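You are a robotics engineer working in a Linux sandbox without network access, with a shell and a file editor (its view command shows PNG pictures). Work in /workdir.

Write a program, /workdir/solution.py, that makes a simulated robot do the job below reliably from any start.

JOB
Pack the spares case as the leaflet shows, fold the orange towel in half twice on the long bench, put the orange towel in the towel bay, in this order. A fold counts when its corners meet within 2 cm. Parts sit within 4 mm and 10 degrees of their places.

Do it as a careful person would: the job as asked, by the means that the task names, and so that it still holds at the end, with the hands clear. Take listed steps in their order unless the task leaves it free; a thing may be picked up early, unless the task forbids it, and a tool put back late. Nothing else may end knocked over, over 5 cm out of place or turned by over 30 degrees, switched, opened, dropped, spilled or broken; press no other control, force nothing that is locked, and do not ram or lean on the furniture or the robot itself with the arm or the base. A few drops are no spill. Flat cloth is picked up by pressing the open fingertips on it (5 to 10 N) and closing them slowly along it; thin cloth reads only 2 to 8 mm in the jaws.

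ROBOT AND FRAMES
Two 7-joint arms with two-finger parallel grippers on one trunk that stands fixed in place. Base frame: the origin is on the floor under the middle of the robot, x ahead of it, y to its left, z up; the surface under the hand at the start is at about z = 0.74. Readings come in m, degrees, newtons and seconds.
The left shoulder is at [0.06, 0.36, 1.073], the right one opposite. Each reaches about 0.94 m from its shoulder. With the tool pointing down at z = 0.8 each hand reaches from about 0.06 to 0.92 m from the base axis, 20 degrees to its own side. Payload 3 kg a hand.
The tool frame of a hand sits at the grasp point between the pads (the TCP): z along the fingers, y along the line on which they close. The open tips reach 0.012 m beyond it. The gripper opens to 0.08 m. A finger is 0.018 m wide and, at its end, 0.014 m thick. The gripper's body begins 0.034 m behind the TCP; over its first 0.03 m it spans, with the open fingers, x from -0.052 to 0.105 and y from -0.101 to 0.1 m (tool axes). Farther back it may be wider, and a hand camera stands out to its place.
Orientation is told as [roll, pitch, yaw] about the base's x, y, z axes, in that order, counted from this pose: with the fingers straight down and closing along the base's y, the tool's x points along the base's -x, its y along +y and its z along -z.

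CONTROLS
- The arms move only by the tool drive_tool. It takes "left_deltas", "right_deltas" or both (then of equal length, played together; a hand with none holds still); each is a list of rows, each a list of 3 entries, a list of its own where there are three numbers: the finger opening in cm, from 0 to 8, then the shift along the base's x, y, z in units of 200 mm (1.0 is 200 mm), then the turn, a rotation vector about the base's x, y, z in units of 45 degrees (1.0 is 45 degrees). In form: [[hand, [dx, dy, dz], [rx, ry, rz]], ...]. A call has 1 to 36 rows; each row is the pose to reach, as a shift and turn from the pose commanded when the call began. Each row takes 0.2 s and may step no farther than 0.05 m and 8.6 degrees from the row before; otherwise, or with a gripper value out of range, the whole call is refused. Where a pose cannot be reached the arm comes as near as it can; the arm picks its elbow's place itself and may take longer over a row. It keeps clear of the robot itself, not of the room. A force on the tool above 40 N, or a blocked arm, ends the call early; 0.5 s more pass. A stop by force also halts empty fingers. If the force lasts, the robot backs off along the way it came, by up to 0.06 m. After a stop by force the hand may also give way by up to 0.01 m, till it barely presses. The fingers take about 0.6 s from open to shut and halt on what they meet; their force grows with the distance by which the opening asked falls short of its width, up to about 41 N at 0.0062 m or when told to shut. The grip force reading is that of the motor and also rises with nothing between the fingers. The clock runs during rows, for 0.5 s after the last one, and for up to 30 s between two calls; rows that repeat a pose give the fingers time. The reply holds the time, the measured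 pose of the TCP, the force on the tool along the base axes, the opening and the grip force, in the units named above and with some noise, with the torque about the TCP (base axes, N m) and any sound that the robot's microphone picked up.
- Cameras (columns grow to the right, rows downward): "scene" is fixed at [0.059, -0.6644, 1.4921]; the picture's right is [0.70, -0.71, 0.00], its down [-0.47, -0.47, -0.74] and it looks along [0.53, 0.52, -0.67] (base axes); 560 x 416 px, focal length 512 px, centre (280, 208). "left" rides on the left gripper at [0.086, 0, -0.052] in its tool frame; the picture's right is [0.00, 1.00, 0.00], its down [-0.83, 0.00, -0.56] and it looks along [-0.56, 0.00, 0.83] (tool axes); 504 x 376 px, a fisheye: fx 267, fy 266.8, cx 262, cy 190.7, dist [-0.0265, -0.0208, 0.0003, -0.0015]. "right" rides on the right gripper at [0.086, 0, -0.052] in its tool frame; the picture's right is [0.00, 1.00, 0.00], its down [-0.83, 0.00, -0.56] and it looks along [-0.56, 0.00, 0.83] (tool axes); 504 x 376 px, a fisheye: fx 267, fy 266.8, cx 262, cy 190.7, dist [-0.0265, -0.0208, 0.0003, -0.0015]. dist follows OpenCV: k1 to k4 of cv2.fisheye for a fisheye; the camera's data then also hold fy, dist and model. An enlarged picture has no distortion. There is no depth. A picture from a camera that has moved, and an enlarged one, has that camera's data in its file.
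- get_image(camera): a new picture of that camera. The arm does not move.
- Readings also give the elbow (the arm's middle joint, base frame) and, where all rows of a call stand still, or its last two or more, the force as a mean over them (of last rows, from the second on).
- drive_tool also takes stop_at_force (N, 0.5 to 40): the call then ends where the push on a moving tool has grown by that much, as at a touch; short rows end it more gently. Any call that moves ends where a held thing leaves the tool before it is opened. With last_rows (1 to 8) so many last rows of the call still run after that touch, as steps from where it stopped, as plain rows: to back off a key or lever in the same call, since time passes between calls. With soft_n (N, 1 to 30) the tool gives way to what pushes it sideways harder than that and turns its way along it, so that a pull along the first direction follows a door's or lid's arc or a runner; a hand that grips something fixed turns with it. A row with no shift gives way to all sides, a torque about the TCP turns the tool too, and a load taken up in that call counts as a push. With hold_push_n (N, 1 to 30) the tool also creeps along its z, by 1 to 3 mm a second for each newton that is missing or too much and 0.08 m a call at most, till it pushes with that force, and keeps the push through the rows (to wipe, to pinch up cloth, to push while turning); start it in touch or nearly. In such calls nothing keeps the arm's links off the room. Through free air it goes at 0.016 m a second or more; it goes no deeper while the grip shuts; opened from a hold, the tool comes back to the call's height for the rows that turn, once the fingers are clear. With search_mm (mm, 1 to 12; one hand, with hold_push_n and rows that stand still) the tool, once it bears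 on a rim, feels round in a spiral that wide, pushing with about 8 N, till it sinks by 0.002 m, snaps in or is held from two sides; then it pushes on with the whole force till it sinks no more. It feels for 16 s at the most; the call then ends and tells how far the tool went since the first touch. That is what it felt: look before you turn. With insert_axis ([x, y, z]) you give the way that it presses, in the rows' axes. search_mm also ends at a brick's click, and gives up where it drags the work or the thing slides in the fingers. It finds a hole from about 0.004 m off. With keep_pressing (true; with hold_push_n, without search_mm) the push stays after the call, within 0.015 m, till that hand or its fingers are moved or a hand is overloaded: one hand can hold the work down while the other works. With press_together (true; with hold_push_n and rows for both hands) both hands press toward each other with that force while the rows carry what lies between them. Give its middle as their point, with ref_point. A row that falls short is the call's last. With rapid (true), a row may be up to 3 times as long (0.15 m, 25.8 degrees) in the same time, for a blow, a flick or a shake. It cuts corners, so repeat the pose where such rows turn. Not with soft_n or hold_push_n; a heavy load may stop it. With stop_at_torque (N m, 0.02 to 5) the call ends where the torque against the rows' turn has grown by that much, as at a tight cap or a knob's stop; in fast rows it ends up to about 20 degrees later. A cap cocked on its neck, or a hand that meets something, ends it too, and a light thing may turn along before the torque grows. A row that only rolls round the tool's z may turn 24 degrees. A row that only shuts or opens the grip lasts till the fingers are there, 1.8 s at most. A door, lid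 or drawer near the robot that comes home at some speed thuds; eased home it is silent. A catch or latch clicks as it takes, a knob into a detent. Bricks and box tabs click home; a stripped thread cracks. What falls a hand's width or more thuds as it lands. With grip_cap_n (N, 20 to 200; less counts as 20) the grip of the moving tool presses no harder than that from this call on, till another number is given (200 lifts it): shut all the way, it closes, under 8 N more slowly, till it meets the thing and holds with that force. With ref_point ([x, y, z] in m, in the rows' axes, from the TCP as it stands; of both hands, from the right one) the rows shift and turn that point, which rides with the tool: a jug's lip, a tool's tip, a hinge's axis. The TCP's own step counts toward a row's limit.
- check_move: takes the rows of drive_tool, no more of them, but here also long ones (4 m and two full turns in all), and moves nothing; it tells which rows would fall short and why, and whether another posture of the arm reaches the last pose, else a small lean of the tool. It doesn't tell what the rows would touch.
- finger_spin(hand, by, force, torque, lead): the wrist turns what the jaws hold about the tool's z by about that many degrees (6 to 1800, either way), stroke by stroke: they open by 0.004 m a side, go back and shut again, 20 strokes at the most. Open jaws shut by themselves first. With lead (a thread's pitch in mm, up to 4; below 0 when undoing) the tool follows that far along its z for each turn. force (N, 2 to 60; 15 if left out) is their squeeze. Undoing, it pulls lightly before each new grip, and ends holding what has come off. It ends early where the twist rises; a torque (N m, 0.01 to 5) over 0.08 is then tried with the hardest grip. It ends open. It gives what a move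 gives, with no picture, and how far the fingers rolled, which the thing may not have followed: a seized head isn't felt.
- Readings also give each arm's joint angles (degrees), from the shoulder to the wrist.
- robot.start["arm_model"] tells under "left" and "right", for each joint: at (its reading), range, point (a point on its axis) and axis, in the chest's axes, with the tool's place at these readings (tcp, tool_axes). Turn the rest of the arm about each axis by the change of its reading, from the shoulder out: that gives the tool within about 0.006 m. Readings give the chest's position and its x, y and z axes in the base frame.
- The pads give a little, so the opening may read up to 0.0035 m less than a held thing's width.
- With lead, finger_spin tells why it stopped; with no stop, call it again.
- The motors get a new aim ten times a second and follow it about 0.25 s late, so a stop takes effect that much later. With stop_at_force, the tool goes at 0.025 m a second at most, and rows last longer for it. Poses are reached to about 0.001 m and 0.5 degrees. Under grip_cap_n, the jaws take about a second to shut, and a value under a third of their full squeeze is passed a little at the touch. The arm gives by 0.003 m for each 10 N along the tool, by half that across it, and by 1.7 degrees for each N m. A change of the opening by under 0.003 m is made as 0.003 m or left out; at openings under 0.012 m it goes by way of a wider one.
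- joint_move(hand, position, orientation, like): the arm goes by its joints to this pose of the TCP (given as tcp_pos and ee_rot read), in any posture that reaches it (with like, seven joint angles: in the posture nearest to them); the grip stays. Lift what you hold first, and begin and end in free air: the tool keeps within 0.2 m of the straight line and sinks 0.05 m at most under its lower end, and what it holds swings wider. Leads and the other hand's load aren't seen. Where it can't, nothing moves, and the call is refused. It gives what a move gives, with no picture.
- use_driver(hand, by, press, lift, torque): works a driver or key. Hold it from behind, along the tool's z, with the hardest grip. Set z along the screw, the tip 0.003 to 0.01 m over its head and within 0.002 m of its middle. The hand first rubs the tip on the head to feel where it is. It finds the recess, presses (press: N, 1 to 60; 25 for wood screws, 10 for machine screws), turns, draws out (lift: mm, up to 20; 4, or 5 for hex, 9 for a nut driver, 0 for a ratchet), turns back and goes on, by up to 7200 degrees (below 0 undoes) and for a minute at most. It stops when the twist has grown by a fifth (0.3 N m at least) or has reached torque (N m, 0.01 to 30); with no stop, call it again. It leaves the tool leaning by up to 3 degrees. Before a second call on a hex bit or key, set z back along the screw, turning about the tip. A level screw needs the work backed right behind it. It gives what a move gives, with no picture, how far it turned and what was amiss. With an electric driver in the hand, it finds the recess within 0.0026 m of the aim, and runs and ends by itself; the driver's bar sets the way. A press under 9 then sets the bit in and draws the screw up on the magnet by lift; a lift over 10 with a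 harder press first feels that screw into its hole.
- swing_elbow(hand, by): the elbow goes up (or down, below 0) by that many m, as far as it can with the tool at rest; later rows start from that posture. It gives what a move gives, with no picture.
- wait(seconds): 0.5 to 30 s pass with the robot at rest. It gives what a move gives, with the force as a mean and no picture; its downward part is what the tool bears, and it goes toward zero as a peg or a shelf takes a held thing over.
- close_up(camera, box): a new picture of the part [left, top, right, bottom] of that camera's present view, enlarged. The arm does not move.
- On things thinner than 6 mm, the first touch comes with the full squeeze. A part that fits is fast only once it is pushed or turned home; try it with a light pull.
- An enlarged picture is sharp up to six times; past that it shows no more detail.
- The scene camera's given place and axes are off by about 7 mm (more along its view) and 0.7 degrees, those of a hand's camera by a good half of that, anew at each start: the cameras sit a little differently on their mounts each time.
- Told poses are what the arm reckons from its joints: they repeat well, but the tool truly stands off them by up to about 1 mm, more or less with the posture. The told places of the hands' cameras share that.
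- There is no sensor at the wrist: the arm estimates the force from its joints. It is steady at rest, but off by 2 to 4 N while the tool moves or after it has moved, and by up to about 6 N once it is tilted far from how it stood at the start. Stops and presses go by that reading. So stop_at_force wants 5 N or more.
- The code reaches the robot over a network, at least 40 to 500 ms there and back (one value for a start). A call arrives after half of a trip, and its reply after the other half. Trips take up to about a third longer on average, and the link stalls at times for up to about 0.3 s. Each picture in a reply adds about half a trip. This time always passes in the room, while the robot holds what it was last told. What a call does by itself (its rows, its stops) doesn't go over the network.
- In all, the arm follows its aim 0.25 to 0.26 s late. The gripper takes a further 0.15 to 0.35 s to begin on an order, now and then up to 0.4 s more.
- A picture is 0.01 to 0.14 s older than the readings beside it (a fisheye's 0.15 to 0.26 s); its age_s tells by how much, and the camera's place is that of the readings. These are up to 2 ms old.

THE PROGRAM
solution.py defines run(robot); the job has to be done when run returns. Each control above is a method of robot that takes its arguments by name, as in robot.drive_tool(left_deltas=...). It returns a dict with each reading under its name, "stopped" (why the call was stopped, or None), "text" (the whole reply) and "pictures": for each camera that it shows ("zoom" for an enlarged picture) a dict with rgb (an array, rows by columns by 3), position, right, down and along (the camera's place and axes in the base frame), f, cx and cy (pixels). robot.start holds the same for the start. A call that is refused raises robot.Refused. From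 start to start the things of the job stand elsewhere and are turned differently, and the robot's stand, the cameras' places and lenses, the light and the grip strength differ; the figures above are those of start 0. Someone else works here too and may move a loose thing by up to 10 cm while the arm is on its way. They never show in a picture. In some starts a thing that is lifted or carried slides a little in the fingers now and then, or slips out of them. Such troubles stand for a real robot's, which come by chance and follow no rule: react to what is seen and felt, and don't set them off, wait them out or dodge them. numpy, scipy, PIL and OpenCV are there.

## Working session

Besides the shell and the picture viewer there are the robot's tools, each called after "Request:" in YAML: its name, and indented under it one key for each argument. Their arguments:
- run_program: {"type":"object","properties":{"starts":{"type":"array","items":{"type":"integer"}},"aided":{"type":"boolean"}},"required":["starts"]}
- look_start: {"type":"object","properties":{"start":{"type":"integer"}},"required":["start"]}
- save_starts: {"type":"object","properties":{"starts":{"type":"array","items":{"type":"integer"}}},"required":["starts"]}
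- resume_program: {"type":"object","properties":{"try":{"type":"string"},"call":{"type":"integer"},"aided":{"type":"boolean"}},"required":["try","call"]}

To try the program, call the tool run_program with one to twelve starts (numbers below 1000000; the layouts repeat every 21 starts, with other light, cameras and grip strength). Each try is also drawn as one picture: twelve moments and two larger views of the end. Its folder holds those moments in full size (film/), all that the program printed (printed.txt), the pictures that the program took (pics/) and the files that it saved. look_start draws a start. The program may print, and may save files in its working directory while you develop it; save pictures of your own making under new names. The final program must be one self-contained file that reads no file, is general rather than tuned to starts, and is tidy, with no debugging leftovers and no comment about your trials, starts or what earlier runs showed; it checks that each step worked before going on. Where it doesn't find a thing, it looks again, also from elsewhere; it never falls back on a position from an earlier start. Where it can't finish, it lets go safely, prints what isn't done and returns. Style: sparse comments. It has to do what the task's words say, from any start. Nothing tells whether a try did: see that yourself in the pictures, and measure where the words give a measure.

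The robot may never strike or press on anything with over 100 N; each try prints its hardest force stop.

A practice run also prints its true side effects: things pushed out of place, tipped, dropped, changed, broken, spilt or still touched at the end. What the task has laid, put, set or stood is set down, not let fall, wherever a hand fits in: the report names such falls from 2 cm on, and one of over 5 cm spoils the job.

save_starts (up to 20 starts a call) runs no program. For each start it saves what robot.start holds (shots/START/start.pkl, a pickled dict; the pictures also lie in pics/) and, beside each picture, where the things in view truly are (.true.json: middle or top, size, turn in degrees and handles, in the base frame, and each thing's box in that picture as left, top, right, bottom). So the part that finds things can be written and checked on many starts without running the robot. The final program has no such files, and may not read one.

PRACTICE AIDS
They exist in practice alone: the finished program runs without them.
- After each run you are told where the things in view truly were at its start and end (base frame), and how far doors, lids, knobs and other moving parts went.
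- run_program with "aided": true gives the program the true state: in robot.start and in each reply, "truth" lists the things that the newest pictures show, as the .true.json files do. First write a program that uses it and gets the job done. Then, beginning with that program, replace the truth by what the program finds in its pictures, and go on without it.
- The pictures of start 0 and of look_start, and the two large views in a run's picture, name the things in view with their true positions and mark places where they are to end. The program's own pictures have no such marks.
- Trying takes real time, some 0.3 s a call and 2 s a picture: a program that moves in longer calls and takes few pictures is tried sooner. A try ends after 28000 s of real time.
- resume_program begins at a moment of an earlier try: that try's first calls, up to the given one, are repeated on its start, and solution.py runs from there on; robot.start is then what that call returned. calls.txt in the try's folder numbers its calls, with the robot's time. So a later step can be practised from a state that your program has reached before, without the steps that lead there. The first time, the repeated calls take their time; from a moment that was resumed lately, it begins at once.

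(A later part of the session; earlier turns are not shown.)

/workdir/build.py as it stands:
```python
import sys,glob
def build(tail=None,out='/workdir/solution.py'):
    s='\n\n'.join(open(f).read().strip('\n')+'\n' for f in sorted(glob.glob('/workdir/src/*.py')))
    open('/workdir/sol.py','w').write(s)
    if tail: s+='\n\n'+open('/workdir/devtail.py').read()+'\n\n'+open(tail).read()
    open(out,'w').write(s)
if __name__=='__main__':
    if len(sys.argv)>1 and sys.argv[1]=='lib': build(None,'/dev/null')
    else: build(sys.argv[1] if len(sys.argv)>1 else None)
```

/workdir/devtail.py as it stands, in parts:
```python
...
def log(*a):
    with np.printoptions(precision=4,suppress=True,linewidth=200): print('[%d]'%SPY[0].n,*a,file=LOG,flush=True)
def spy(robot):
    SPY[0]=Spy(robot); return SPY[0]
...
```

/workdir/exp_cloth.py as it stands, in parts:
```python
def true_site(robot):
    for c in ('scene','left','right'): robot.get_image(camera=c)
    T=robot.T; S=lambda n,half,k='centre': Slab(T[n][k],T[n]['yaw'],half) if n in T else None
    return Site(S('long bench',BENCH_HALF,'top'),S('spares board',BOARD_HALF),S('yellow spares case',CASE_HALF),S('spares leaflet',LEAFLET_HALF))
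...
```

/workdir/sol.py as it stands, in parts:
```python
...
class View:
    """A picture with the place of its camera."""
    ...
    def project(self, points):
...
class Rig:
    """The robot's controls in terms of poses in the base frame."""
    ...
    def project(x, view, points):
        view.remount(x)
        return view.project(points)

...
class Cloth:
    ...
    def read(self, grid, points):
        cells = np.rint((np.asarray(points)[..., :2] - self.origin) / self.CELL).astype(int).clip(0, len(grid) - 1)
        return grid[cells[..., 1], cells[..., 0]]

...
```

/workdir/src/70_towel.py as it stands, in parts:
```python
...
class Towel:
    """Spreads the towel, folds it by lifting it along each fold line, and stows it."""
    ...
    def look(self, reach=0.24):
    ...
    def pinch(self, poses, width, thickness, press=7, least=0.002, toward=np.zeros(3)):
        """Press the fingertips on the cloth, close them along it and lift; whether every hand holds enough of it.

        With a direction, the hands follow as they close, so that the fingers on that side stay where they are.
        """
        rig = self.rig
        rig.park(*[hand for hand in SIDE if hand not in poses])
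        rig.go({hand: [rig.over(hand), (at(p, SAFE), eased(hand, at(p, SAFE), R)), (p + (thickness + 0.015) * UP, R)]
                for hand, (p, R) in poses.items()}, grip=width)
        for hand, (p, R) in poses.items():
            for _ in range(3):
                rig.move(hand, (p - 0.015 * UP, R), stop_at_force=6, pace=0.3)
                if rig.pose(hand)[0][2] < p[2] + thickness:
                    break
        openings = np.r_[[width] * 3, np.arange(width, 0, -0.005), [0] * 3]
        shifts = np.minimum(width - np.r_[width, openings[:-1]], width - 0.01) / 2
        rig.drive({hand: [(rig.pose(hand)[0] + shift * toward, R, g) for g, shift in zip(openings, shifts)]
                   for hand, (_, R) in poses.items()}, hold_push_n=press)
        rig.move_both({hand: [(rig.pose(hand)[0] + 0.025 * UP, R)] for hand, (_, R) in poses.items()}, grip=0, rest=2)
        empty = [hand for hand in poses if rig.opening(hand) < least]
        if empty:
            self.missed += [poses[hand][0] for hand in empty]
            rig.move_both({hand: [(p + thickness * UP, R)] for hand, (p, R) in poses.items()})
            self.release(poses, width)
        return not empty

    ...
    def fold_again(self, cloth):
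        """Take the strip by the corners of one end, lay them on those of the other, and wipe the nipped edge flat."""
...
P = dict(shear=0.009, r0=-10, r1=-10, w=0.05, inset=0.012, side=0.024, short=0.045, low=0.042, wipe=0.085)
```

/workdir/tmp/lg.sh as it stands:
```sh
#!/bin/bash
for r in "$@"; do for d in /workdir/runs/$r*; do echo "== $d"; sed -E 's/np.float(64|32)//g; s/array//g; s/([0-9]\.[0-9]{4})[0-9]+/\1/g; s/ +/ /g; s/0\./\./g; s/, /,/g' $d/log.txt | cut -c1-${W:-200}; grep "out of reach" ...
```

```bash
cd /workdir && cat src/10_edges.py src/15_calibrate.py src/20_shapes.py src/30_site.py
```

```text
# ---------------------------------------------------------------- fitting outlines to edges

def find_edges(view, image, pixels, normals, reach, signed):
    """For outline points: how far along its normal the nearest strong edge lies (px), and how clear it is (0 to 1)."""
    step = max(reach / 8, 0.7)
    offsets = np.arange(-9, 10) * step
    sideways = normals[:, ::-1] * [1, -1]
    spots = pixels[:, None] + offsets[:, None] * normals[:, None]
    profile = sum(view.sample(image, spots + k * step * sideways[:, None]) for k in (-1, 0, 1)) / 3
    change = profile[:, 2:] - profile[:, :-2]
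    if signed:
        strength = np.maximum(change, 0)
    else:
        strength = norm(change) / (0.12 + 0.5 * (profile[:, 2:] + profile[:, :-2]).mean(-1))
    strength = strength * view.sees(spots)[:, 1:-1]
    rank = strength ** 0.7 * np.exp(-0.5 * (offsets[1:-1] / (7 * step)) ** 2)
    peak = (strength[:, 1:-1] >= strength[:, :-2]) & (strength[:, 1:-1] >= strength[:, 2:])
    best = (rank[:, 1:-1] * peak).argmax(1) + 1
    rows = np.arange(len(best))
    before, top, after = (strength[rows, best + k] for k in (-1, 0, 1))
    shift = np.clip(0.5 * (before - after) / np.minimum(before - 2 * top + after, -1e-6), -0.5, 0.5)
    clear = np.clip((top - 0.02) / (0.06 if signed else 0.16), 0, 1) * peak[rows, best - 1]
    return offsets[best + 1] + shift * step, clear


def snap(x, views, outline, project, reaches, prior, feature=None):
    """Refine parameters until a model's outline lies on the pictures' edges.

    outline(x, view) gives model points and their tangents, project(x, view, points) their pixels, and prior(x)
    residuals in standard deviations. Reaches are in m. Also returns, per view, the share of the outline
    that found its edge and the number of points in sight.
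    """
    x = np.array(x, float)
    support = []
    for reach in reaches:
        matches = []
        for view in views:
            points, tangents, distance = outline(x, view)
            pixels = project(x, view, points)
            seen = view.sees(pixels, 4) if len(pixels) else np.zeros(0, bool)
            if seen.sum() < 4:
                continue
            points, pixels = points[seen], pixels[seen]
            normals = unit(project(x, view, points + 1e-4 * tangents[seen]) - pixels)[:, ::-1] * [1, -1]
            scale = view.focal[0] / distance
            image = feature(view) if feature else view.colour()
            gap, clear = find_edges(view, image, pixels, normals, reach * scale, feature is not None)
            matches.append((view, points, normals, np.sum(pixels * normals, 1) + gap, clear,
                            max(reach * scale / 3, 1.0), max(0.0007 * scale, 1.3)))
        if not matches:
            return x, []

        def residuals(x):
            return np.concatenate([(np.sum(project(x, view, points) * normals, 1) - goal) / soft
                                   for view, points, normals, goal, _, soft, _ in matches])

        clear = np.concatenate([match[4] for match in matches])
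        for _ in range(3):
            r, p = residuals(x), prior(x)
            steps = np.eye(len(x)) * 1e-5
            J = np.array([residuals(x + e) - r for e in steps]).T / 1e-5
            P = np.array([prior(x + e) - p for e in steps]).T / 1e-5
            w = 0.3 * clear / (1 + r ** 2) ** 1.5
            x -= np.linalg.solve(J.T @ (J * w[:, None]) + P.T @ P + 1e-3 * np.eye(len(x)), J.T @ (w * r) + P.T @ p)
        support = [(np.mean(clear * (np.abs(np.sum(project(x, view, points) * normals, 1) - goal) < near)), len(goal))
                   for view, points, normals, goal, clear, _, near in matches]
    return x, support


def mean_support(support):
    return sum(share * count for share, count in support) / max(sum(count for _, count in support), 1)


def rounded_box(half_x, half_y, radius, spacing):
    """Points and tangents, anticlockwise, round a rectangle with rounded corners."""
    points, tangents = [], []
    for k, corner in enumerate(np.array([[1, 1], [-1, 1], [-1, -1], [1, -1]]) * [half_x - radius, half_y - radius]):
        count = max(int(1.57 * radius / spacing), 2)
        t = (k + (np.arange(count) + 0.5) / count) * np.pi / 2
        points += list(corner + radius * np.c_[np.cos(t), np.sin(t)])
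        tangents += list(np.c_[-np.sin(t), np.cos(t)])
        out, along = bearing(90 * k + 90)[:2], bearing(90 * k + 180)[:2]
        length = 2 * ((half_y if k % 2 else half_x) - radius)
        count = int(length / spacing)
        points += [corner + radius * out + along * length * (i + 0.5) / count for i in range(count)]
        tangents += [along] * count
    return np.pad(points, ((0, 0), (0, 1))), np.pad(tangents, ((0, 0), (0, 1)))
# ---------------------------------------------------------------- calibrating the hand cameras on the fingers

# Straight edges of a finger as its camera sees them: two ends each, in mm, y outward from the pad's face.
FINGER_EDGES = np.array([
    [[7.35, 2.0, 10.4], [7.4, 13.0, 10.45]],
    [[-8.7, 2.0, -5.7], [-8.75, 9.0, -5.8]],
    [[8.35, 9.4, -4.5], [8.3, 9.4, 7.0]],
    [[8.55, 14.45, -4.5], [8.55, 14.35, 7.0]],
    [[-7.35, 8.05, -5.8], [7.65, 8.25, -5.75]],
    [[8.9, 16.5, -7.5], [10.0, 24.55, -21.3]],
    [[-9.3, 10.55, -7.75], [-10.3, 19.45, -22.5]],
]) / 1000


def finger_outline(view):
    p, R = view.tool
    t = np.linspace(0, 1, 10)[:, None]
    start, run = FINGER_EDGES[:, :1], np.diff(FINGER_EDGES, axis=1)
    points = (start + t * run).reshape(-1, 3) + [0, view.opening / 2, 0]
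    tangents = np.repeat(unit(run[:, 0]), len(t), axis=0)
    return np.r_[points, points * [1, -1, 1]] @ R.T + p, np.r_[tangents, tangents * [1, -1, 1]] @ R.T


def fit_mount(views):
    """The error of a camera's told place and axes, and how well the fingers bear it out."""
    shifts = np.array(list(itertools.product(np.arange(-0.012, 0.0121, 0.0012), repeat=3)))
    score = np.zeros(len(shifts))
    for view in views:
        view.remount(np.zeros(6))
        points, tangents = (a[::3] for a in finger_outline(view))
        normals = unit(view.project(points + 1e-4 * tangents) - view.project(points))[:, ::-1] * [1, -1]
        soft = cv2.GaussianBlur(view.colour(), (0, 0), 2.0)
        pixels = view.project(points - (shifts @ view.axes.T)[:, None])
        a, b = view.sample(soft, pixels + 3 * normals), view.sample(soft, pixels - 3 * normals)
        score += np.minimum(norm(a - b) / (0.12 + 0.5 * (a + b).mean(-1)), 0.6).mean(1)

    def project(x, view, points):
        view.remount(x)
        return view.project(points)

    mount, support = snap(np.r_[shifts[score.argmax()], 0, 0, 0], views,
                          lambda x, view: (*finger_outline(view), 0.105), project,
                          [0.002, 0.0015, 0.001, 0.0007], lambda x: np.r_[x[:3] / 0.004, x[3:] / 0.004])
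    return mount, mean_support(support)


def calibrate(rig):
    views = {hand: [] for hand in SIDE}
    for opening in (0.08, 0.045, 0.01):
        rig.set_grip(SIDE, [opening] * 4)
        for hand in SIDE:
            p, R = rig.pose(hand)
            views[hand].append(rig.look(hand, p - 0.008 * R[:, 2], opening / 2 + 0.028))
    rig.set_grip(SIDE, [0.08] * 3)
    for hand in SIDE:
        rig.mount[hand], _ = fit_mount(views[hand])
# ---------------------------------------------------------------- the parts

class Shape:
    """A part turned from a profile of (height, radius, stretch along x, material up to the next row), in mm."""

    def __init__(self, name, pocket, key, profile):
        self.name = name
        self.pocket = np.array(pocket) / 1000
        self.key = key
        self.materials = [row[3] for row in profile[:-1]]
        self.z, self.r, self.stretch = np.array([row[:3] for row in profile], float).T / 1000
        self.height = self.z.max()
        self.z -= self.height / 2
        self.radius = (self.r + self.stretch).max()
        self.round = not self.stretch.any()
        self.rings = np.array([self.ring(i, np.radians(np.arange(7.5, 360, 15))) for i in range(len(self.z))])
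        self.levels = np.linspace(-self.height / 2, self.height / 2, 140)
        rising = self.z + 1e-9 * np.arange(len(self.z))
        self.widths = [np.interp(self.levels.clip(rising[0] + 1e-5, rising[-1] - 1e-5), rising, w)
                       for w in (self.r, self.stretch)]
        self.skin = np.concatenate([self.level_ring(z) for z in np.linspace(-0.5, 0.5, int(self.height / 0.006) + 2)
                                    * self.height] + [self.rings[self.r.argmax(), ::2], [[0, 0, self.height / 2]]])

    def ring(self, i, t):
        c = np.cos(t)
        return np.c_[np.sign(c) * self.stretch[i] + self.r[i] * c, self.r[i] * np.sin(t), np.full(len(t), self.z[i])]

    def width_at(self, z):
        return [np.interp(z, self.levels, w) for w in self.widths]

    def level_ring(self, z):
        r, stretch = self.width_at(z)
        t = np.radians(np.arange(15, 360, 30))
        return np.c_[np.sign(np.cos(t)) * stretch + r * np.cos(t), r * np.sin(t), np.full(len(t), z)]

    def holds(self, points, margin=0.0):
        r, stretch = self.width_at(points[..., 2])
        off = np.hypot(np.maximum(np.abs(points[..., 0]) - stretch, 0), points[..., 1])
        return (np.abs(points[..., 2]) < self.height / 2 + margin) & (off < r + margin)

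    def facing(self, i, t, eye):
        """Positive where the band above row i faces the eye."""
        dz, dr, ds = (w[i + 1] - w[i] for w in (self.z, self.r, self.stretch))
        normals = np.c_[np.cos(t) * dz, np.sin(t) * dz, -dr - np.abs(np.cos(t)) * ds]
        return np.sum(unit(normals) * unit(eye - self.ring(i, t)), 1)

    def outline(self, eye):
        """Points and tangents of the edges that show from an eye, all in the part's own frame."""
        points, tangents = [], []
        fine = np.radians(np.arange(1.0, 362, 2))
        for i, material in enumerate(self.materials):
            if material == "lug":
                break
            length = self.z[i + 1] - self.z[i]
            if length > 0.002:
                front = self.facing(i, fine, eye) > 0
                t = fine[:-1][front[1:] != front[:-1]] + np.radians(1)
                count = int(length / 0.0015)
                for a, b in zip(self.ring(i, t), self.ring(i + 1, t)):
                    points.append(a + (b - a) * (np.arange(count)[:, None] + 0.5) / count)
                    tangents.append(np.tile(unit(b - a), (count, 1)))
        for i in range(1, len(self.materials)):
            below, above = self.materials[i - 1:i + 1]
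            if below == "lug":
                break
            count = int(np.pi * self.r[i] / 0.003) * 4
            t = (np.arange(count) + 0.5) * 2 * np.pi / count
            ring, along = self.ring(i, t), np.c_[-np.sin(t), np.cos(t), 0 * t]
            if self.stretch[i]:
                side = np.tile(np.linspace(-0.9, 0.9, 10) * self.stretch[i], 2)
                t = np.r_[t, np.repeat([np.pi / 2, -np.pi / 2], 10)]
                ring = np.r_[ring, np.c_[side, self.r[i] * np.sin(t[count:]), np.full(20, self.z[i])]]
                along = np.r_[along, np.tile([1.0, 0, 0], (20, 1))]
            lower, upper = self.facing(i - 1, t, eye) > 0, self.facing(i, t, eye) > 0
            shown = (lower != upper) | (lower & (below != above) & (above != "lug"))
            points.append(ring[shown])
            tangents.append(along[shown])
        points, tangents = np.concatenate(points), np.concatenate(tangents)
        ray = points[:, None] + unit(eye - points)[:, None] * np.arange(0.001, 0.06, 0.0015)[:, None]
        free = ~self.holds(ray, -0.0003).any(1)
        return points[free], tangents[free]

    def paint(self, canvas, rings, eye_level, values):
        """Fill the bands' values into a picture, far ones first, given the rings' pixels."""
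        rings = np.int32(np.clip(rings, -2000, 2000) * 16)
        middle = (self.z[1:] + self.z[:-1]) / 2
        widening = np.diff(self.r) > 0
        order = np.where(middle < eye_level, 1, -1) * np.arange(len(middle)) * 1e-6 - np.abs(middle - eye_level)
        for i in np.argsort(order):
            flat = self.z[i] == self.z[i + 1]
            if self.materials[i] != "lug" and not (flat and widening[i] == (middle[i] < eye_level)):
                cv2.fillConvexPoly(canvas, cv2.convexHull(rings[i:i + 2].reshape(-1, 2)), values[i], shift=4)


def turned(*rows):
    return [(z, r, 0, material) for z, r, material in rows]


# The leaflet's steps 2 to 4, with each part's pocket in the case's frame (x, y, half width; mm).
STEPS = [[
    Shape("line spool", (60, -41, 22.2), "blue", turned(
        (0, 0, "hole"), (0, 9, "blue"), (0, 20.5, "blue"), (3, 20.5, "blue"), (3, 17.5, "white"), (23, 17.5, "blue"),
        (23, 20.5, "blue"), (26, 20.5, "blue"), (26, 9, "hole"), (26, 0, None))),
    Shape("seal pot", (0, -41, 17), "orange", turned(
        (0, 0, "white"), (0, 15, "white"), (30.5, 15, "orange"), (30.5, 15.5, "orange"), (40, 15.5, "orange"),
        (40, 0, None))),
    Shape("grease pot", (-62, -41, 21), "green", turned(
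        (0, 0, "white"), (0, 19, "white"), (22.5, 19, "green"), (22.5, 19.5, "green"), (32, 19.5, "green"),
        (32, 0, None))),
], [
    Shape("mouthpiece", (-58, -97, 9.5), "pink", [
        (0, 0, 6.5, "hole"), (0, 5, 6.5, "pink"), (0, 7.5, 6.5, "pink"), (20, 7.5, 6.5, "pink"),
        (28, 11.5, 13, "pink"), (30, 11.5, 13, "lug"), (30, 3, 18, "lug"), (39, 3, 18, "lug"), (39, 0, 18, None)]),
    Shape("marker beacon", (62, -97, 12.5), "red", turned(
        (0, 0, "black"), (0, 11, "black"), (38, 11, "steel"), (44, 11, "steel"), (44, 10, "red"), (54, 9.5, "red"),
        (61, 5.5, "red"), (62, 0, None))),
    Shape("defog bottle", (6, -97, 15.3), "teal", turned(
        (0, 0, "teal"), (0, 12, "teal"), (1.5, 13.5, "teal"), (48, 13.5, "teal"), (55, 7, "white"), (55, 8, "white"),
        (69, 8, "white"), (69, 0, None))),
], [
    Shape("valve insert", (25, -145, 12.6), "brass", turned(
        (0, 0, "hole"), (0, 5, "brass"), (0, 11, "brass"), (24, 11, "brass"), (24, 8.8, "black"), (24, 6.3, "brass"),
        (24, 4.2, "hole"), (24, 0, None))),
    Shape("valve stopper", (-25, -145, 12.6), "black", turned(
        (0, 0, "black"), (0, 10.5, "black"), (15, 10.5, "black"), (15, 14.3, "black"), (30, 14.3, "black"),
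        (30, 0, None))),
    Shape("inflator nipple", (68, -145, 9.2), "steel", turned(
        (0, 0, "steel"), (0, 5, "steel"), (9, 5, "steel"), (9, 7.7, "steel"), (28, 7.7, "steel"), (28, 4.4, "steel"),
        (43, 4.4, "steel"), (43, 0, None))),
    Shape("torch battery", (-68, -145, 10.5), "purple", turned(
        (0, 0, "hole"), (0, 6, "purple"), (0, 9, "purple"), (64.5, 9, "purple"), (64.5, 5.5, "hole"),
        (64.5, 0, None))),
]]
SHAPES = [shape for step in STEPS for shape in step]


class Part:
    """A shape at a pose: its middle and its axes."""

    def __init__(self, shape, centre, axes):
        self.shape, self.centre, self.axes = shape, np.array(centre, float), axes
        self.axis = axes[:, 2]
        self.support = 0.0

    def world(self, points):
        return points @ self.axes.T + self.centre

    def local(self, points):
        return (points - self.centre) @ self.axes

    def skin(self):
        return self.world(self.shape.skin)

    def bottom(self):
        return self.world(self.shape.rings)[..., 2].min()

    def tilt(self):
        return angle(self.axis, UP)

    def moved(self, x):
        return Part(self.shape, self.centre + x[:3], turn(x[3:6]) @ self.axes)

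    def carried(self, source, target):
        """The part after the frame that holds it has gone from one pose to another."""
        change = target[1] @ source[1].T
        return Part(self.shape, target[0] + change @ (self.centre - source[0]), change @ self.axes)


def snap_part(part, views, reaches, prior=None):
    """Fit a part to the edges in views; prior(part) gives further residuals."""
    def outline(x, view):
        return *part.shape.outline(part.moved(x).local(view.eye)), norm(view.eye - part.centre)

    def held_back(x):
        return np.r_[x[:3] / 0.02, x[3:] / 0.5, prior(part.moved(x)) if prior else []]

    x, support = snap(np.zeros(6), views, outline, lambda x, view, points: view.project(part.moved(x).world(points)),
                      reaches, held_back)
    found = part.moved(x)
    found.support = mean_support(support)
    return found
# ---------------------------------------------------------------- the bench and what stands on it

BENCH_HALF, BOARD_HALF, CASE_HALF, LEAFLET_HALF = (0.94, 0.389), (0.08, 0.155), (0.098, 0.176), (0.21, 0.095)
BOARD_TOP, FLOOR, FOAM, RIM = BENCH + 0.008, BENCH + 0.005, BENCH + 0.017, BENCH + 0.03
BAY = np.array([0, 0.082, FLOOR])


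class Slab:
    """A rectangle on the bench; its own frame keeps the base frame's heights."""

    def __init__(self, centre, yaw, half):
        self.centre, self.yaw, self.half = at(centre, 0), yaw, np.array(half)
        self.axes = spin(yaw)

    def world(self, points):
        return np.asarray(points) @ self.axes.T + self.centre

    def local(self, points):
        return (points - self.centre) @ self.axes

    def distance(self, points):
        d = np.abs(self.local(points)[..., :2]) - self.half
        return norm(np.maximum(d, 0)) + np.minimum(d.max(-1), 0)

    def border(self, z, spacing=0.008):
        return self.world(rounded_box(*self.half, 0.002, spacing)[0] + z * UP)


class Site:
    """Where things are. The case's y points to its towel bay, the bench's and the leaflet's away from the robot."""

    def __init__(self, bench, board, case, leaflet):
        self.bench, self.board, self.case, self.leaflet = bench, board, case, leaflet
        self.parts = {}

    def obstacles(self, without=None):
        divider = [[x, -0.009, RIM] for x in np.arange(-0.09, 0.1, 0.008)]
        points = [self.case.border(RIM), self.case.border(RIM - 0.012), self.case.world(divider)]
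        if self.leaflet:
            points.append(self.leaflet.world([[x, -0.095 + 0.134 * t, BENCH + 0.265 * t]
                                              for x in np.linspace(-0.21, 0.21, 22) for t in np.linspace(0, 1, 16)]))
        return np.concatenate(points + [part.skin() for shape, part in self.parts.items() if shape is not without])

    def room(self, points):
        """The distance to the nearest thing that stands on the bench, or to its edge."""
        slabs = [slab.distance(points) for slab in (self.board, self.case, self.leaflet) if slab]
        return np.min(slabs + [-self.bench.distance(points)], axis=0)

    def spots(self, spacing=0.015):
        """A grid of free points on the bench in front of the robot."""
        grid = np.array([[x, y, BENCH] for x in np.arange(0.3, 0.85, spacing) for y in np.arange(-0.4, 0.3, spacing)])
        return grid[self.room(grid) > 0.03]
```

```bash
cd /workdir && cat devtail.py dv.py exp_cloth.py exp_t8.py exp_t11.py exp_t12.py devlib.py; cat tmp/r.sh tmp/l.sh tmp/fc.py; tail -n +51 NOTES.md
```

```text
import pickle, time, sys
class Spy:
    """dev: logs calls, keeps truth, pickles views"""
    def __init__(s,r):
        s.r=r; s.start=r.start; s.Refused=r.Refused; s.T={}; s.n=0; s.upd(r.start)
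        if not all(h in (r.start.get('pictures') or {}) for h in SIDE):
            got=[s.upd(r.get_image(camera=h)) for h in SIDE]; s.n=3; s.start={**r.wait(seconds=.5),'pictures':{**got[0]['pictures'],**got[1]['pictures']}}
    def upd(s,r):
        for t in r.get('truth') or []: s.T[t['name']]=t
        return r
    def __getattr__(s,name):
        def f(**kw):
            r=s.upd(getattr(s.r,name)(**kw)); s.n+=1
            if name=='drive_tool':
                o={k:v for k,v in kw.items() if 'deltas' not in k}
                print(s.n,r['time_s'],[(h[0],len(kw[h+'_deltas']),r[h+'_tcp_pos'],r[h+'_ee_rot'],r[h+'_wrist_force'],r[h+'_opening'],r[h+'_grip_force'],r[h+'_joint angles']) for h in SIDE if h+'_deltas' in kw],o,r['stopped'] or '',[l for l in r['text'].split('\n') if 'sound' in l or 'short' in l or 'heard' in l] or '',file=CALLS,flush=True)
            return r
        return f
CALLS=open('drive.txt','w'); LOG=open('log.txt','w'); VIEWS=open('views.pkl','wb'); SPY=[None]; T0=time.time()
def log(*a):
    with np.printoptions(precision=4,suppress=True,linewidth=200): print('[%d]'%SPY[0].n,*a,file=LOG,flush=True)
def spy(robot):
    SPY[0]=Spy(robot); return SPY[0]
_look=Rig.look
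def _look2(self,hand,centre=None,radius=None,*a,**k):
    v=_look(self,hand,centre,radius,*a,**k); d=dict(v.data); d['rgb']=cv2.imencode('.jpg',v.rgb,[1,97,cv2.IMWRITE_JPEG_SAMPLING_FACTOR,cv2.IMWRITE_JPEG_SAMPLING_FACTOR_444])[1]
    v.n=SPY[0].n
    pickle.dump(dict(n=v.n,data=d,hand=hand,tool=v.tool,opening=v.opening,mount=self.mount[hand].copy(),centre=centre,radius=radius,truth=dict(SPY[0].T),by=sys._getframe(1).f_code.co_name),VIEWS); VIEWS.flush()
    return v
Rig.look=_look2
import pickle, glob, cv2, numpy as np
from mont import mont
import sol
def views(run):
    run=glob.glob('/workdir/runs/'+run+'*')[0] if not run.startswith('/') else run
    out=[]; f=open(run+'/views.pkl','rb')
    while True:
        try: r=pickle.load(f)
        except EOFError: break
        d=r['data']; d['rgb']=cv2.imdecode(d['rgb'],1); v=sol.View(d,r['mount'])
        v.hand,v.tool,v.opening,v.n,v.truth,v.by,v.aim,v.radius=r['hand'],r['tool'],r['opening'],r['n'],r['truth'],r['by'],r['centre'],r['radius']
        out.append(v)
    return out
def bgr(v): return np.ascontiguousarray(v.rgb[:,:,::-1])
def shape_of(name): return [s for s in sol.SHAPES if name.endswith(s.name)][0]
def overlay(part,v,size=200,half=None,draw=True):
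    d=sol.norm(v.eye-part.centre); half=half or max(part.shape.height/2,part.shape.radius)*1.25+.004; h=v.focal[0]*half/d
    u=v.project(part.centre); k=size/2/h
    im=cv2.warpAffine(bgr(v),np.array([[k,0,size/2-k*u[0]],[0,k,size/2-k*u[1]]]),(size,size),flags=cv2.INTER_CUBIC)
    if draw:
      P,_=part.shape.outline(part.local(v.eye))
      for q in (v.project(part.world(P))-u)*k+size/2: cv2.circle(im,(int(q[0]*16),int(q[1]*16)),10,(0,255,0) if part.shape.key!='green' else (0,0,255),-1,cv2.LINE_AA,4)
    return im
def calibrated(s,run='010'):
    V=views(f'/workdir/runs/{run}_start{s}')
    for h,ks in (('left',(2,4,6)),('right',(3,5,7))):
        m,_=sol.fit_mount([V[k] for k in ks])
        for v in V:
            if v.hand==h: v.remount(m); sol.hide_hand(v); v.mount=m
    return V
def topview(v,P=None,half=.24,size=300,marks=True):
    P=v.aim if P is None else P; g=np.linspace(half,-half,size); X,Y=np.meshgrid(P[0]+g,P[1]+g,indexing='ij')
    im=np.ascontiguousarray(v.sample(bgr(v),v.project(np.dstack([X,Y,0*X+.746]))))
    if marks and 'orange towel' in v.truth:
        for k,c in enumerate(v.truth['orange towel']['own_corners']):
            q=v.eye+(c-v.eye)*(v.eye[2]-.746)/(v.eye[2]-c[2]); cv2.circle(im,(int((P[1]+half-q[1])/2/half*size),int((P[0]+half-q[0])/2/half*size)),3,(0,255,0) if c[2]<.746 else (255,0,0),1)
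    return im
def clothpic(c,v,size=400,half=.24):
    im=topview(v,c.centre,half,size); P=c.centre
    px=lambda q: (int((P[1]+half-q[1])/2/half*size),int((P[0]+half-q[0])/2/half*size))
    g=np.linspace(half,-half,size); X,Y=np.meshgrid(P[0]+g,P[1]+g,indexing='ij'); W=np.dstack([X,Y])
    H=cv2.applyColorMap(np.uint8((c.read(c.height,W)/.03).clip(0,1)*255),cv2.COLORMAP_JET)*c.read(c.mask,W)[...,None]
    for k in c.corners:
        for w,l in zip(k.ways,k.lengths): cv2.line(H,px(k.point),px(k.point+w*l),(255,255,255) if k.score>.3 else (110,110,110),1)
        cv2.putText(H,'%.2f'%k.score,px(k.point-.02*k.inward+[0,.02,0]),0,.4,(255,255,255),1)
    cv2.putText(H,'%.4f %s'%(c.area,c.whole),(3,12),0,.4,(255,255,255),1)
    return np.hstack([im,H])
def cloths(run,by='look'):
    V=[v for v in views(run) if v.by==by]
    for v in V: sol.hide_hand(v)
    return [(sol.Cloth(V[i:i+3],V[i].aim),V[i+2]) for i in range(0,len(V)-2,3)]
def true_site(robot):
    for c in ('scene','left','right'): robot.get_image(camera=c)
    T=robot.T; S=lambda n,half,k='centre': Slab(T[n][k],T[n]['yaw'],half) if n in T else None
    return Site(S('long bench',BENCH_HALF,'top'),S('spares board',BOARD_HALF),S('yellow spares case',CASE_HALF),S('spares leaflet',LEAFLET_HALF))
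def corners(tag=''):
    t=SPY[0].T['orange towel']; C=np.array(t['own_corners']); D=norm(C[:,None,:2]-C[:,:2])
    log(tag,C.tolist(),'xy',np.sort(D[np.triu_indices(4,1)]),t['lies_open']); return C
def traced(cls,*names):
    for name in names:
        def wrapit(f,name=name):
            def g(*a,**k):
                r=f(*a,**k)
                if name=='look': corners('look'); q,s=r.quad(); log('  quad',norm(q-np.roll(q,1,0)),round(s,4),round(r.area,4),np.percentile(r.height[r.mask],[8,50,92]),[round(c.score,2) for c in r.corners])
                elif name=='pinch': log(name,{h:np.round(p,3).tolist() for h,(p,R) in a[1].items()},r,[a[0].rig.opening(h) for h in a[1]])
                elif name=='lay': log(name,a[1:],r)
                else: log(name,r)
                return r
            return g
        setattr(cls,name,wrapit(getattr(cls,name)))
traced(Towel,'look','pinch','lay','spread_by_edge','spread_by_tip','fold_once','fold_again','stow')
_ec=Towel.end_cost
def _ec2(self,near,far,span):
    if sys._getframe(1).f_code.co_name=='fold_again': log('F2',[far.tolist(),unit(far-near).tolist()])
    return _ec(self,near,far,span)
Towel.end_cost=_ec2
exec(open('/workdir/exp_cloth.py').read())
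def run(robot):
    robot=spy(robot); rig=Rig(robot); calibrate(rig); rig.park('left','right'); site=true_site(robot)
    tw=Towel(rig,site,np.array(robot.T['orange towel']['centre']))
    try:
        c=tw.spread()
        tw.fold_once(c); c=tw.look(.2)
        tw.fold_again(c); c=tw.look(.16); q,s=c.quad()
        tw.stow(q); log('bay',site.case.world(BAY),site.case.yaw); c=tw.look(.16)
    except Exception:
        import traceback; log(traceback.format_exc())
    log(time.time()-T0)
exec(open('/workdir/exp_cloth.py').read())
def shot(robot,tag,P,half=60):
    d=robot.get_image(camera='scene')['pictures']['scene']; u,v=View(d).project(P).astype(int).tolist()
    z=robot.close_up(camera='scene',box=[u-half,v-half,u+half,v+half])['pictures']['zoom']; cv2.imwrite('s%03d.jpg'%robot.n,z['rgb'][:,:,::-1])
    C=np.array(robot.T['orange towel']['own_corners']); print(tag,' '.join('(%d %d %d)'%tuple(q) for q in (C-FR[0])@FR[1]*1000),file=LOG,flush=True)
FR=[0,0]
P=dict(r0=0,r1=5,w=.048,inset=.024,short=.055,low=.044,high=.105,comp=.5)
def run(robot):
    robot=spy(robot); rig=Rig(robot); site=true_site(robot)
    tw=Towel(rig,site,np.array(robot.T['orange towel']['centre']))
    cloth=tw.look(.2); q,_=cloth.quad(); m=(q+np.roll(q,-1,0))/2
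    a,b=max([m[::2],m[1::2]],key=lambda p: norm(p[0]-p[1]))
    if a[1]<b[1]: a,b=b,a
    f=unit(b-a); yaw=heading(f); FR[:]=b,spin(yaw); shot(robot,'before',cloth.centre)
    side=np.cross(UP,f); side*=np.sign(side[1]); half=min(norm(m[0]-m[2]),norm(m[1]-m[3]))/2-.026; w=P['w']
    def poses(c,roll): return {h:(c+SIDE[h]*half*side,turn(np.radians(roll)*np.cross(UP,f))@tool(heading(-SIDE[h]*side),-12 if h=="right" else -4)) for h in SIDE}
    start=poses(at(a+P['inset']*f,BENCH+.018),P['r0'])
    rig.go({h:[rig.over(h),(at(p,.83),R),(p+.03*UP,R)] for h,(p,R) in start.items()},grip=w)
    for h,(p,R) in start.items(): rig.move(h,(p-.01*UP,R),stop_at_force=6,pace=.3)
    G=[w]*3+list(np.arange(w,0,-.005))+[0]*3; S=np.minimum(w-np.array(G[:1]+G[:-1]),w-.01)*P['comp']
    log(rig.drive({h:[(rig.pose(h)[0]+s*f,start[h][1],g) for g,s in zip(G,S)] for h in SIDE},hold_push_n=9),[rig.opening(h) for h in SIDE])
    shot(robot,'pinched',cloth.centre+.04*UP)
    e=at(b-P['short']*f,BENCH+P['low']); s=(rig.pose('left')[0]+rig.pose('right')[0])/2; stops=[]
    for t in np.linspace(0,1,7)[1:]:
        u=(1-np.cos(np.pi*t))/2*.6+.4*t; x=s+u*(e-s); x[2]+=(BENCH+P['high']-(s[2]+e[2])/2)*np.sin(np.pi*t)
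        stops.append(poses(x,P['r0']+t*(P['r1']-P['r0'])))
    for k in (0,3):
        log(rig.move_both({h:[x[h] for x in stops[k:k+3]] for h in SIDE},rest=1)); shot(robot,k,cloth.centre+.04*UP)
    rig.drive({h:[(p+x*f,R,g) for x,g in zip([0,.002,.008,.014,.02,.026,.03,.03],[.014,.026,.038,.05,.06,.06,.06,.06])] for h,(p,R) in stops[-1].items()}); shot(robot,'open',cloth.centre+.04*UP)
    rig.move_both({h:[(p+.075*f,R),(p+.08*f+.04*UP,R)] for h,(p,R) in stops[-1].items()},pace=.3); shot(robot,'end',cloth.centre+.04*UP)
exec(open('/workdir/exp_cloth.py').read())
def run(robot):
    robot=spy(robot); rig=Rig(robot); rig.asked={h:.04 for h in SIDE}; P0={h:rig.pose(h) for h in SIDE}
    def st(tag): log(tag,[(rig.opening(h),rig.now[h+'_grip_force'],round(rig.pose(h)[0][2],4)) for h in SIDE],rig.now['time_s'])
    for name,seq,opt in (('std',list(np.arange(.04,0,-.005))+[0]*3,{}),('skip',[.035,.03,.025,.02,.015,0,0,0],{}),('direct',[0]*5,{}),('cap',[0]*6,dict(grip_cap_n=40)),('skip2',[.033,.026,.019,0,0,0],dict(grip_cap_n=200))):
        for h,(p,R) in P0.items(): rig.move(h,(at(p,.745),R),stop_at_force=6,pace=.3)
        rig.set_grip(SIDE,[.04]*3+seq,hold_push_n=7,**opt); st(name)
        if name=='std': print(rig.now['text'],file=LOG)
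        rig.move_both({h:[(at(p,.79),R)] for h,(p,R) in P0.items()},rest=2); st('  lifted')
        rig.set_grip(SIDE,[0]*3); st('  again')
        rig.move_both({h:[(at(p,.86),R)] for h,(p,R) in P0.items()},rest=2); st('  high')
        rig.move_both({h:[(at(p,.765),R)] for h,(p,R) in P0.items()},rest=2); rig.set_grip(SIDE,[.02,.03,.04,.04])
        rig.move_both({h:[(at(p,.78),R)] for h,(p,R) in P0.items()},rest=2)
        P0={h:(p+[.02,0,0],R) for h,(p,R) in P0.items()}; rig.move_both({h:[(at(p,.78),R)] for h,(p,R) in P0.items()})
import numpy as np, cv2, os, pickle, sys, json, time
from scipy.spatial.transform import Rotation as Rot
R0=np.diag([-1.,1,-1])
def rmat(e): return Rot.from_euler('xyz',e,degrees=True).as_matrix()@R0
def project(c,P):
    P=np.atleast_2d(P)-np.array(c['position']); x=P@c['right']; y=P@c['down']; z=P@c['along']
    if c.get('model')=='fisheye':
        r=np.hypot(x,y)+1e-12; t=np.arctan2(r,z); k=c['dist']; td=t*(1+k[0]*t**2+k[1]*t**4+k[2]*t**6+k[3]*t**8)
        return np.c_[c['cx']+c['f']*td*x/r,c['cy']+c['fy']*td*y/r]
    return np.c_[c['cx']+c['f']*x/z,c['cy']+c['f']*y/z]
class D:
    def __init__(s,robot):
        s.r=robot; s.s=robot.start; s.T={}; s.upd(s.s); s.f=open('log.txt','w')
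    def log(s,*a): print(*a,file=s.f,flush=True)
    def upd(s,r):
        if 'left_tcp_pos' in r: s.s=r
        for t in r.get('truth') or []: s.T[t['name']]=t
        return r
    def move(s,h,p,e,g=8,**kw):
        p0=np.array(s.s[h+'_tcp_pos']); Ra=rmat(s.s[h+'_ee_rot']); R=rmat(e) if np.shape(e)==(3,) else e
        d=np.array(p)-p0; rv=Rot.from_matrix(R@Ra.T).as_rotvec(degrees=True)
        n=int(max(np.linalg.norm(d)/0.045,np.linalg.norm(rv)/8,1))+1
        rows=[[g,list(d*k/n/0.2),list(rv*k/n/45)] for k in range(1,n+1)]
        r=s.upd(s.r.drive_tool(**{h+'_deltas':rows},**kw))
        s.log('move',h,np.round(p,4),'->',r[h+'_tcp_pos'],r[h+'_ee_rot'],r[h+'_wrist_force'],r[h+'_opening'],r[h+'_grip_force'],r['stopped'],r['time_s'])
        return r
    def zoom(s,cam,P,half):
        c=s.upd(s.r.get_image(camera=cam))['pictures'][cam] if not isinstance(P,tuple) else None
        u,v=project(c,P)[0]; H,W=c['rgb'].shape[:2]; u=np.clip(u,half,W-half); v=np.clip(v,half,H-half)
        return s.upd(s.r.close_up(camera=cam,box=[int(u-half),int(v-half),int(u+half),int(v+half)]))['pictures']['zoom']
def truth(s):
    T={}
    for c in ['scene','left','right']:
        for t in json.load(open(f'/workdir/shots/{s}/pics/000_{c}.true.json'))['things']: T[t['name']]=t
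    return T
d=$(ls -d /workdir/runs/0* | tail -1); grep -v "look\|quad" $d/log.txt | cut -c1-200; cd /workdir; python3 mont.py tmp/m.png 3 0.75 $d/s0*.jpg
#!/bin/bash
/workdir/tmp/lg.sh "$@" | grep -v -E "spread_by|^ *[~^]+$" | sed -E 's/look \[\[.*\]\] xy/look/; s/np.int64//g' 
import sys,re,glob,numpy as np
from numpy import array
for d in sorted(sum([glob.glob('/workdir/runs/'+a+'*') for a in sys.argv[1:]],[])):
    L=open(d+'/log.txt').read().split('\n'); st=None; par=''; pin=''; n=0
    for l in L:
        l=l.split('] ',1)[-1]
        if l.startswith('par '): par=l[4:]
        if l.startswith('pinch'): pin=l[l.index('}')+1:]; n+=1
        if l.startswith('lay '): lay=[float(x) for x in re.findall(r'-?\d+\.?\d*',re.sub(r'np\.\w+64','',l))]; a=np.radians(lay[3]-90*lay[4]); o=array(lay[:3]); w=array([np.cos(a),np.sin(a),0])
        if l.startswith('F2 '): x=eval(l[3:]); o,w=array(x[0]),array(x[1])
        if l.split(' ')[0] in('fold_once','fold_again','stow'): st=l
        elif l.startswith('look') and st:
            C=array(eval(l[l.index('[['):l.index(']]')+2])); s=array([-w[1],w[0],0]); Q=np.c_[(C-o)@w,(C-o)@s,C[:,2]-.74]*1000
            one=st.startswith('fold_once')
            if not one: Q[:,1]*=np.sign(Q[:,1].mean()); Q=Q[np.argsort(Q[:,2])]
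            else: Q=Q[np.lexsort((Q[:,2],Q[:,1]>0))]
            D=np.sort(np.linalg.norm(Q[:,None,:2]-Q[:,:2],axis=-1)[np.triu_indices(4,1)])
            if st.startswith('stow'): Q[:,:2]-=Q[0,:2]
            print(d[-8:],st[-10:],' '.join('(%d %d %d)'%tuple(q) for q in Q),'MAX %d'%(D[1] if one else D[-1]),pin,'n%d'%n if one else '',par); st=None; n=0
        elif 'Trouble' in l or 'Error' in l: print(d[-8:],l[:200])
```

```bash
cd /workdir && python3 - <<'E'
s=open('src/70_towel.py').read()
s=s.replace("np.arange(width, 0, -0.005), [0] * 3]","np.arange(width, 0.016, -0.006), [0] * 4]")
open('src/70_towel.py','w').write(s)
E
cat > exp_t13.py <<'E'
exec(open('/workdir/exp_cloth.py').read())
import os
def nextpar():
    Q=eval(open('/workdir/tmp/queue.txt').read())
    for i,q in enumerate(Q):
        try: os.mkdir('/workdir/tmp/q/%d'%i); return q
        except FileExistsError: pass
def shot(robot,P,half=55):
    d=robot.get_image(camera='scene')['pictures']['scene']; u,v=View(d).project(P).astype(int).tolist()
    z=robot.close_up(camera='scene',box=[u-half,v-half,u+half,v+half])['pictures']['zoom']; cv2.imwrite('s%03d.jpg'%robot.n,z['rgb'][:,:,::-1])
def run(robot):
    robot=spy(robot); rig=Rig(robot); site=true_site(robot)
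    tw=Towel(rig,site,np.array(robot.T['orange towel']['centre']))
    q=nextpar(); P.update(q); log('par',q)
    c=tw.look(.2)
    tw.fold_again(c); c=tw.look(.16); shot(robot,c.centre)
E
mkdir -p tmp/q; rm -rf tmp/q/*; echo "[dict(inset=.012),dict(inset=.02,short=.05,low=.038),dict(inset=.012),dict(inset=.02,short=.05,low=.038)]" > tmp/queue.txt
python3 build.py exp_t13.py; sed -n 50,62p runs/029_start7/calls.txt | cut -c1-120; sed -n 90,100p runs/029_start9/calls.txt | cut -c1-120; tmp/l.sh 029 | cut -c1-160
```

```text
50 109.1 s drive_tool
51 111.0 s drive_tool
52 112.8 s drive_tool
53 121.4 s drive_tool
54 123.1 s drive_tool
55 126.7 s drive_tool
56 129.2 s drive_tool
57 136.0 s drive_tool
58 137.3 s drive_tool
59 141.7 s drive_tool
60 144.2 s drive_tool
61 144.3 s close_up
62 146.3 s drive_tool
90 247.9 s drive_tool
91 256.9 s drive_tool
92 258.2 s drive_tool
93 262.9 s drive_tool
94 265.8 s drive_tool
95 283.1 s drive_tool
96 284.5 s drive_tool
97 289.0 s drive_tool
98 291.8 s drive_tool
99 292.1 s close_up
100 294.3 s drive_tool
== /workdir/runs/029_start17
[20] look [.039 .0731 .1023 .1042 .1423 .2037] .28
[20] quad [.1194 .1616 .1396 .2356] .0368 .0215 [.0037 .0322 .0517] [(.02),(.02),(.01),(.0),(.01),(.0),(.0)]
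[24] pinch {'right': [.682,-.202,.758]} True [.0084]
[33] look [.056 .1154 .164 .1704 .2288 .2643] .43
[33] quad [.298 .2056 .1891 .151 ] .05 .0326 [.002 .0155 .038 ] [(.89),(.64),(.77),(.02),(.03),(.0)]
[41] pinch {'left': [.657,-.091,.758],'right': [.539,-.189,.758]} False [.04,.0404]
[48] look [.0595 .0758 .1352 .1866 .2325 .275 ] .42
[48] quad [.1107 .2889 .2079 .26 ] .0902 .0318 [.0063 .0153 .0378] [(.01),(.0),(.86),(.37),(.02),(.01),(.27)]
[49] Traceback (most recent call last):
 File "solution.py",line 1261,in run
 c=tw.spread()
 File "solution.py",line 1133,in spread
 File "<string>",line 12,in g
 if self.pinch(poses,.04,max(cloth.read(cloth.height,[spot for spot,_ in holds]).max(),0) + .002):
 File "<string>",line 12,in g
 File "solution.py",line 980,in pinch
 rig.go({hand: [rig.over(hand),(at(p,SAFE),eased(hand,at(p,SAFE),R)),(p + (thickness + .015) * UP,R)]
 for hand,(p,R) in poses.items()},grip=width)
 File "solution.py",line 350,in go
 raise Trouble(f"a move was cut short ({stopped})")
<run_path>.Trouble: a move was cut short (out of reach)

[49] 292.9851
49 left: row 18 (row 18: the arm would meet the other arm; short by 0.036 m and 2.0 degrees)']
== /workdir/runs/029_start7
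[20] look [.1 .1031 .1516 .1608 .2501 .2517] .41
[20] quad [.192 .1676 .2225 .1622] .0399 .0293 [.0046 .0271 .0496] [(.0),(.92),(.0),(.03),(.0),(.0),(.0),(.01)]
[24] pinch {'right': [.742,-.057,.758]} True [.0048]
[33] look [.1471 .2001 .2198 .2704 .2738 .3668] .74
[33] quad [.2735 .2857 .2845 .1846] .0457 .0551 [.0031 .0046 .0241] [(.83),(.81),(.66)]
[38] pinch {'left': [.731,-.039,.758],'right': [.548,-.181,.758]} True [.0058,.0054]
[42] lay (([ .69 ,-.055,.74 ]),(9.0),1,.2350,.245,.022,.05) True
[49] look [.264 .268 .271 .273 .3797 .3812] .98
[49] quad [.2742 .2754 .2702 .2763] .0072 .0745 [.0015 .003 .006 ] [(.91),(.5),(.83),(.78)]
[54] pinch {'left': [.616,.061,.758],'right': [.614,-.174,.758]} True [.0051,.0041]
[58] lay (([.54,.02,.74]),15,-1,0,.135,.035,.05) True
[58] fold_once True
[65] look [.0072 .0103 .2683 .2734 .2762 .2812] .52
[65] quad [.278 .1363 .2835 .1397] .0099 .0387 [.0095 .011 .0155] [(.36),(.05),(.16),(.15)]
[65] F2 [[.4080,-.0355,.74],[-.9816,-.1909,.0]]
[73] pinch {'left': [.663,.06,.758],'right': [.68,-.028,.758]} False [.0496,.0496]
[73] fold_again False
[80] look [.0036 .0089 .2661 .2687 .2732 .2758] .51
[80] quad [.2768 .1376 .2845 .1395] .0071 .0389 [.0099 .0114 .0159] [(.08),(.17),(.16),(.17)]
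[87] pinch {'right': [.564,-.003,.758]} False [.0799]
[87] stow False
[87] bay [ .6441 -.4582 .745 ] -117.0
[93] look [.005 .0098 .2454 .2499 .2535 .258 ] .45
[93] quad [.2684 .1085 .2649 .1369] .0147 .0329 [.0095 .0125 .0275] [(.38),(.42),(.12),(.21)]
[93] 509.9575
== /workdir/runs/029_start9
[20] look [.037 .1023 .1026 .1293 .2108 .2249] .29
[20] quad [.1245 .1526 .1448 .2559] .0338 .0222 [.0028 .0298 .0493] [(.2),(.01),(.01),(.0),(.01),(.0),(.0)]
[25] pinch {'left': [.661,-.048,.758]} True [.0078]
[35] look [.0763 .0962 .109 .1489 .2071 .2569] .39
[35] quad [.2695 .1125 .2643 .1511] .0664 .0287 [.004 .0235 .0355] [(.95),(.05),(.04)]
[45] pinch {'left': [.646,.004,.758],'right': [.519,-.013,.758]} False [.04,.04]
[53] look [.0913 .0994 .1156 .1525 .2124 .2678] .4
[53] quad [.2729 .1112 .2578 .1571] .0439 .0299 [.0058 .0223 .0313] [(.61),(.01),(.04),(.1)]
[58] pinch {'left': [.648,.001,.758],'right': [.429,-.033,.758]} True [.0043,.007]
[62] lay (([.645,.005,.74 ]),(9.0),1,(.2210),.245,.022,.05) True
[69] look [.1826 .2704 .2722 .2779 .3489 .3582] .86
[69] quad [.2773 .2786 .2163 .2554] .0173 .0641 [.0042 .0057 .0192] [(.88),(.0),(.0),(.65),(.92)]
[74] pinch {'left': [.462,.089,.758],'right': [.526,-.133,.758]} True [.0054,.0054]
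[79] lay (([.525,.005,.74 ]),(9.0),-1,.2350,.245,.022,.05) True
[87] look [.267 .27 .272 .277 .3819 .3861] .99
[87] quad [.2734 .2764 .2699 .2751] .0052 .0745 [.0022 .0037 .0082] [(.97),(.9),(.87),(.68)]
[92] pinch {'left': [.597,.124,.758],'right': [.599,-.111,.758]} True [.0049,.0057]
[96] lay (([ .54 ,-.025,.74 ]),15,1,0,.135,.035,.05) True
[96] fold_once True
[103] look [.0143 .0188 .2657 .2765 .2787 .289 ] .53
[103] quad [.2845 .1382 .2837 .1398] .0144 .0393 [.01 .0115 .0175] [(.36),(.01),(.3)]
[103] F2 [[.3979,-.0359,.74],[-.9585,-.2847,.0]]
[111] pinch {'left': [.646,.085,.758],'right': [.672,-.002,.758]} False [.0505,.0502]
[111] fold_again False
[118] look [.0081 .0108 .2663 .2694 .2728 .2761] .52
[118] quad [.2819 .1373 .2847 .1399] .0051 .0392 [.0097 .0112 .0142] [(.38),(.06),(.26),(.35)]
[125] pinch {'right': [.557,.013,.758]} False [.0799]
[125] stow False
[125] bay [ .5182 -.4627 .745 ] 151.0
[131] look [.0076 .0078 .2647 .2655 .269 .27 ] .48
[131] quad [.2742 .1365 .2708 .1281] .0125 .036 [.0095 .0125 .0215] [(.14),(.32),(.44),(.42)]
[131] 948.1214
37 left: row 1 (row 1: the arm would meet the other arm; short by 0.009 m and 0.0 degrees)']
38 left: row 1 (row 1: the arm would meet the other arm; short by 0.013 m and 0.0 degrees)']
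39 left: row 1 (row 1: the arm would meet the other arm; short by 0.014 m and 0.0 degrees)']
```

Request:
resume_program:
  try: "029_start7"
  call: 58
  aided: true

```text
start 7: the program ran to its end; ended at 185 s after 30 calls; force stops 0; side effects: none; picture: runs/031_start7/film.png
truly, at the start (base frame, m): yellow spares case middle [0.571, -0.421, 0.755], turned -117.0 degrees; green grease pot middle [0.684, 0.308, 0.761], turned -99.0 degrees; orange seal pot middle [0.506, 0.265, 0.768], turned -94.0 degrees; blue line spool middle [0.422, 0.157, 0.761], turned 94.0 degrees; teal defog bottle middle [0.619, 0.189, 0.782], turned -141.0 degrees; marker beacon middle [0.703, 0.179, 0.779], turned -102.0 degrees; black valve stopper middle [0.46, 0.306, 0.763], turned -53.0 degrees; brass valve insert middle [0.567, 0.159, 0.76], turned -150.0 degrees; pink mouthpiece middle [0.479, 0.177, 0.767], turned -74.0 degrees; purple torch battery middle [0.644, 0.259, 0.78], turned 147.0 degrees; inflator nipple middle [0.528, 0.328, 0.761], turned -59.0 degrees; orange towel middle [0.635, -0.009, 0.758], its own corners [[0.614, -0.065, 0.743], [0.534, -0.005, 0.755], [0.586, 0.084, 0.752], [0.774, -0.081, 0.743]], 41% lying open; long bench top [0.749, -0.59, 0.74], turned -90.0 degrees; towel bay top [0.645, -0.457, 0.745], turned -117.0 degrees; spares board middle [0.556, 0.223, 0.748], turned -94.0 degrees
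truly, at the end (base frame, m): yellow spares case middle [0.571, -0.421, 0.755], turned -117.0 degrees; green grease pot middle [0.684, 0.308, 0.761], turned -99.0 degrees; orange seal pot middle [0.506, 0.265, 0.768], turned -94.0 degrees; blue line spool middle [0.422, 0.157, 0.761], turned 94.0 degrees; teal defog bottle middle [0.619, 0.189, 0.782], turned -141.0 degrees; marker beacon middle [0.703, 0.179, 0.779], turned -102.0 degrees; black valve stopper middle [0.46, 0.306, 0.763], turned -53.0 degrees; brass valve insert middle [0.567, 0.159, 0.76], turned -150.0 degrees; pink mouthpiece middle [0.479, 0.177, 0.767], turned -74.0 degrees; purple torch battery middle [0.644, 0.259, 0.78], turned 147.0 degrees; inflator nipple middle [0.528, 0.328, 0.761], turned -59.0 degrees; orange towel middle [0.456, -0.029, 0.754], its own corners [[0.41, -0.098, 0.749], [0.388, -0.1, 0.753], [0.394, -0.095, 0.767], [0.418, -0.103, 0.745]], 28% lying open; long bench top [0.749, -0.59, 0.74], turned -90.0 degrees; towel bay top [0.645, -0.457, 0.745], turned -117.0 degrees; spares board middle [0.556, 0.223, 0.748], turned -94.0 degrees
```

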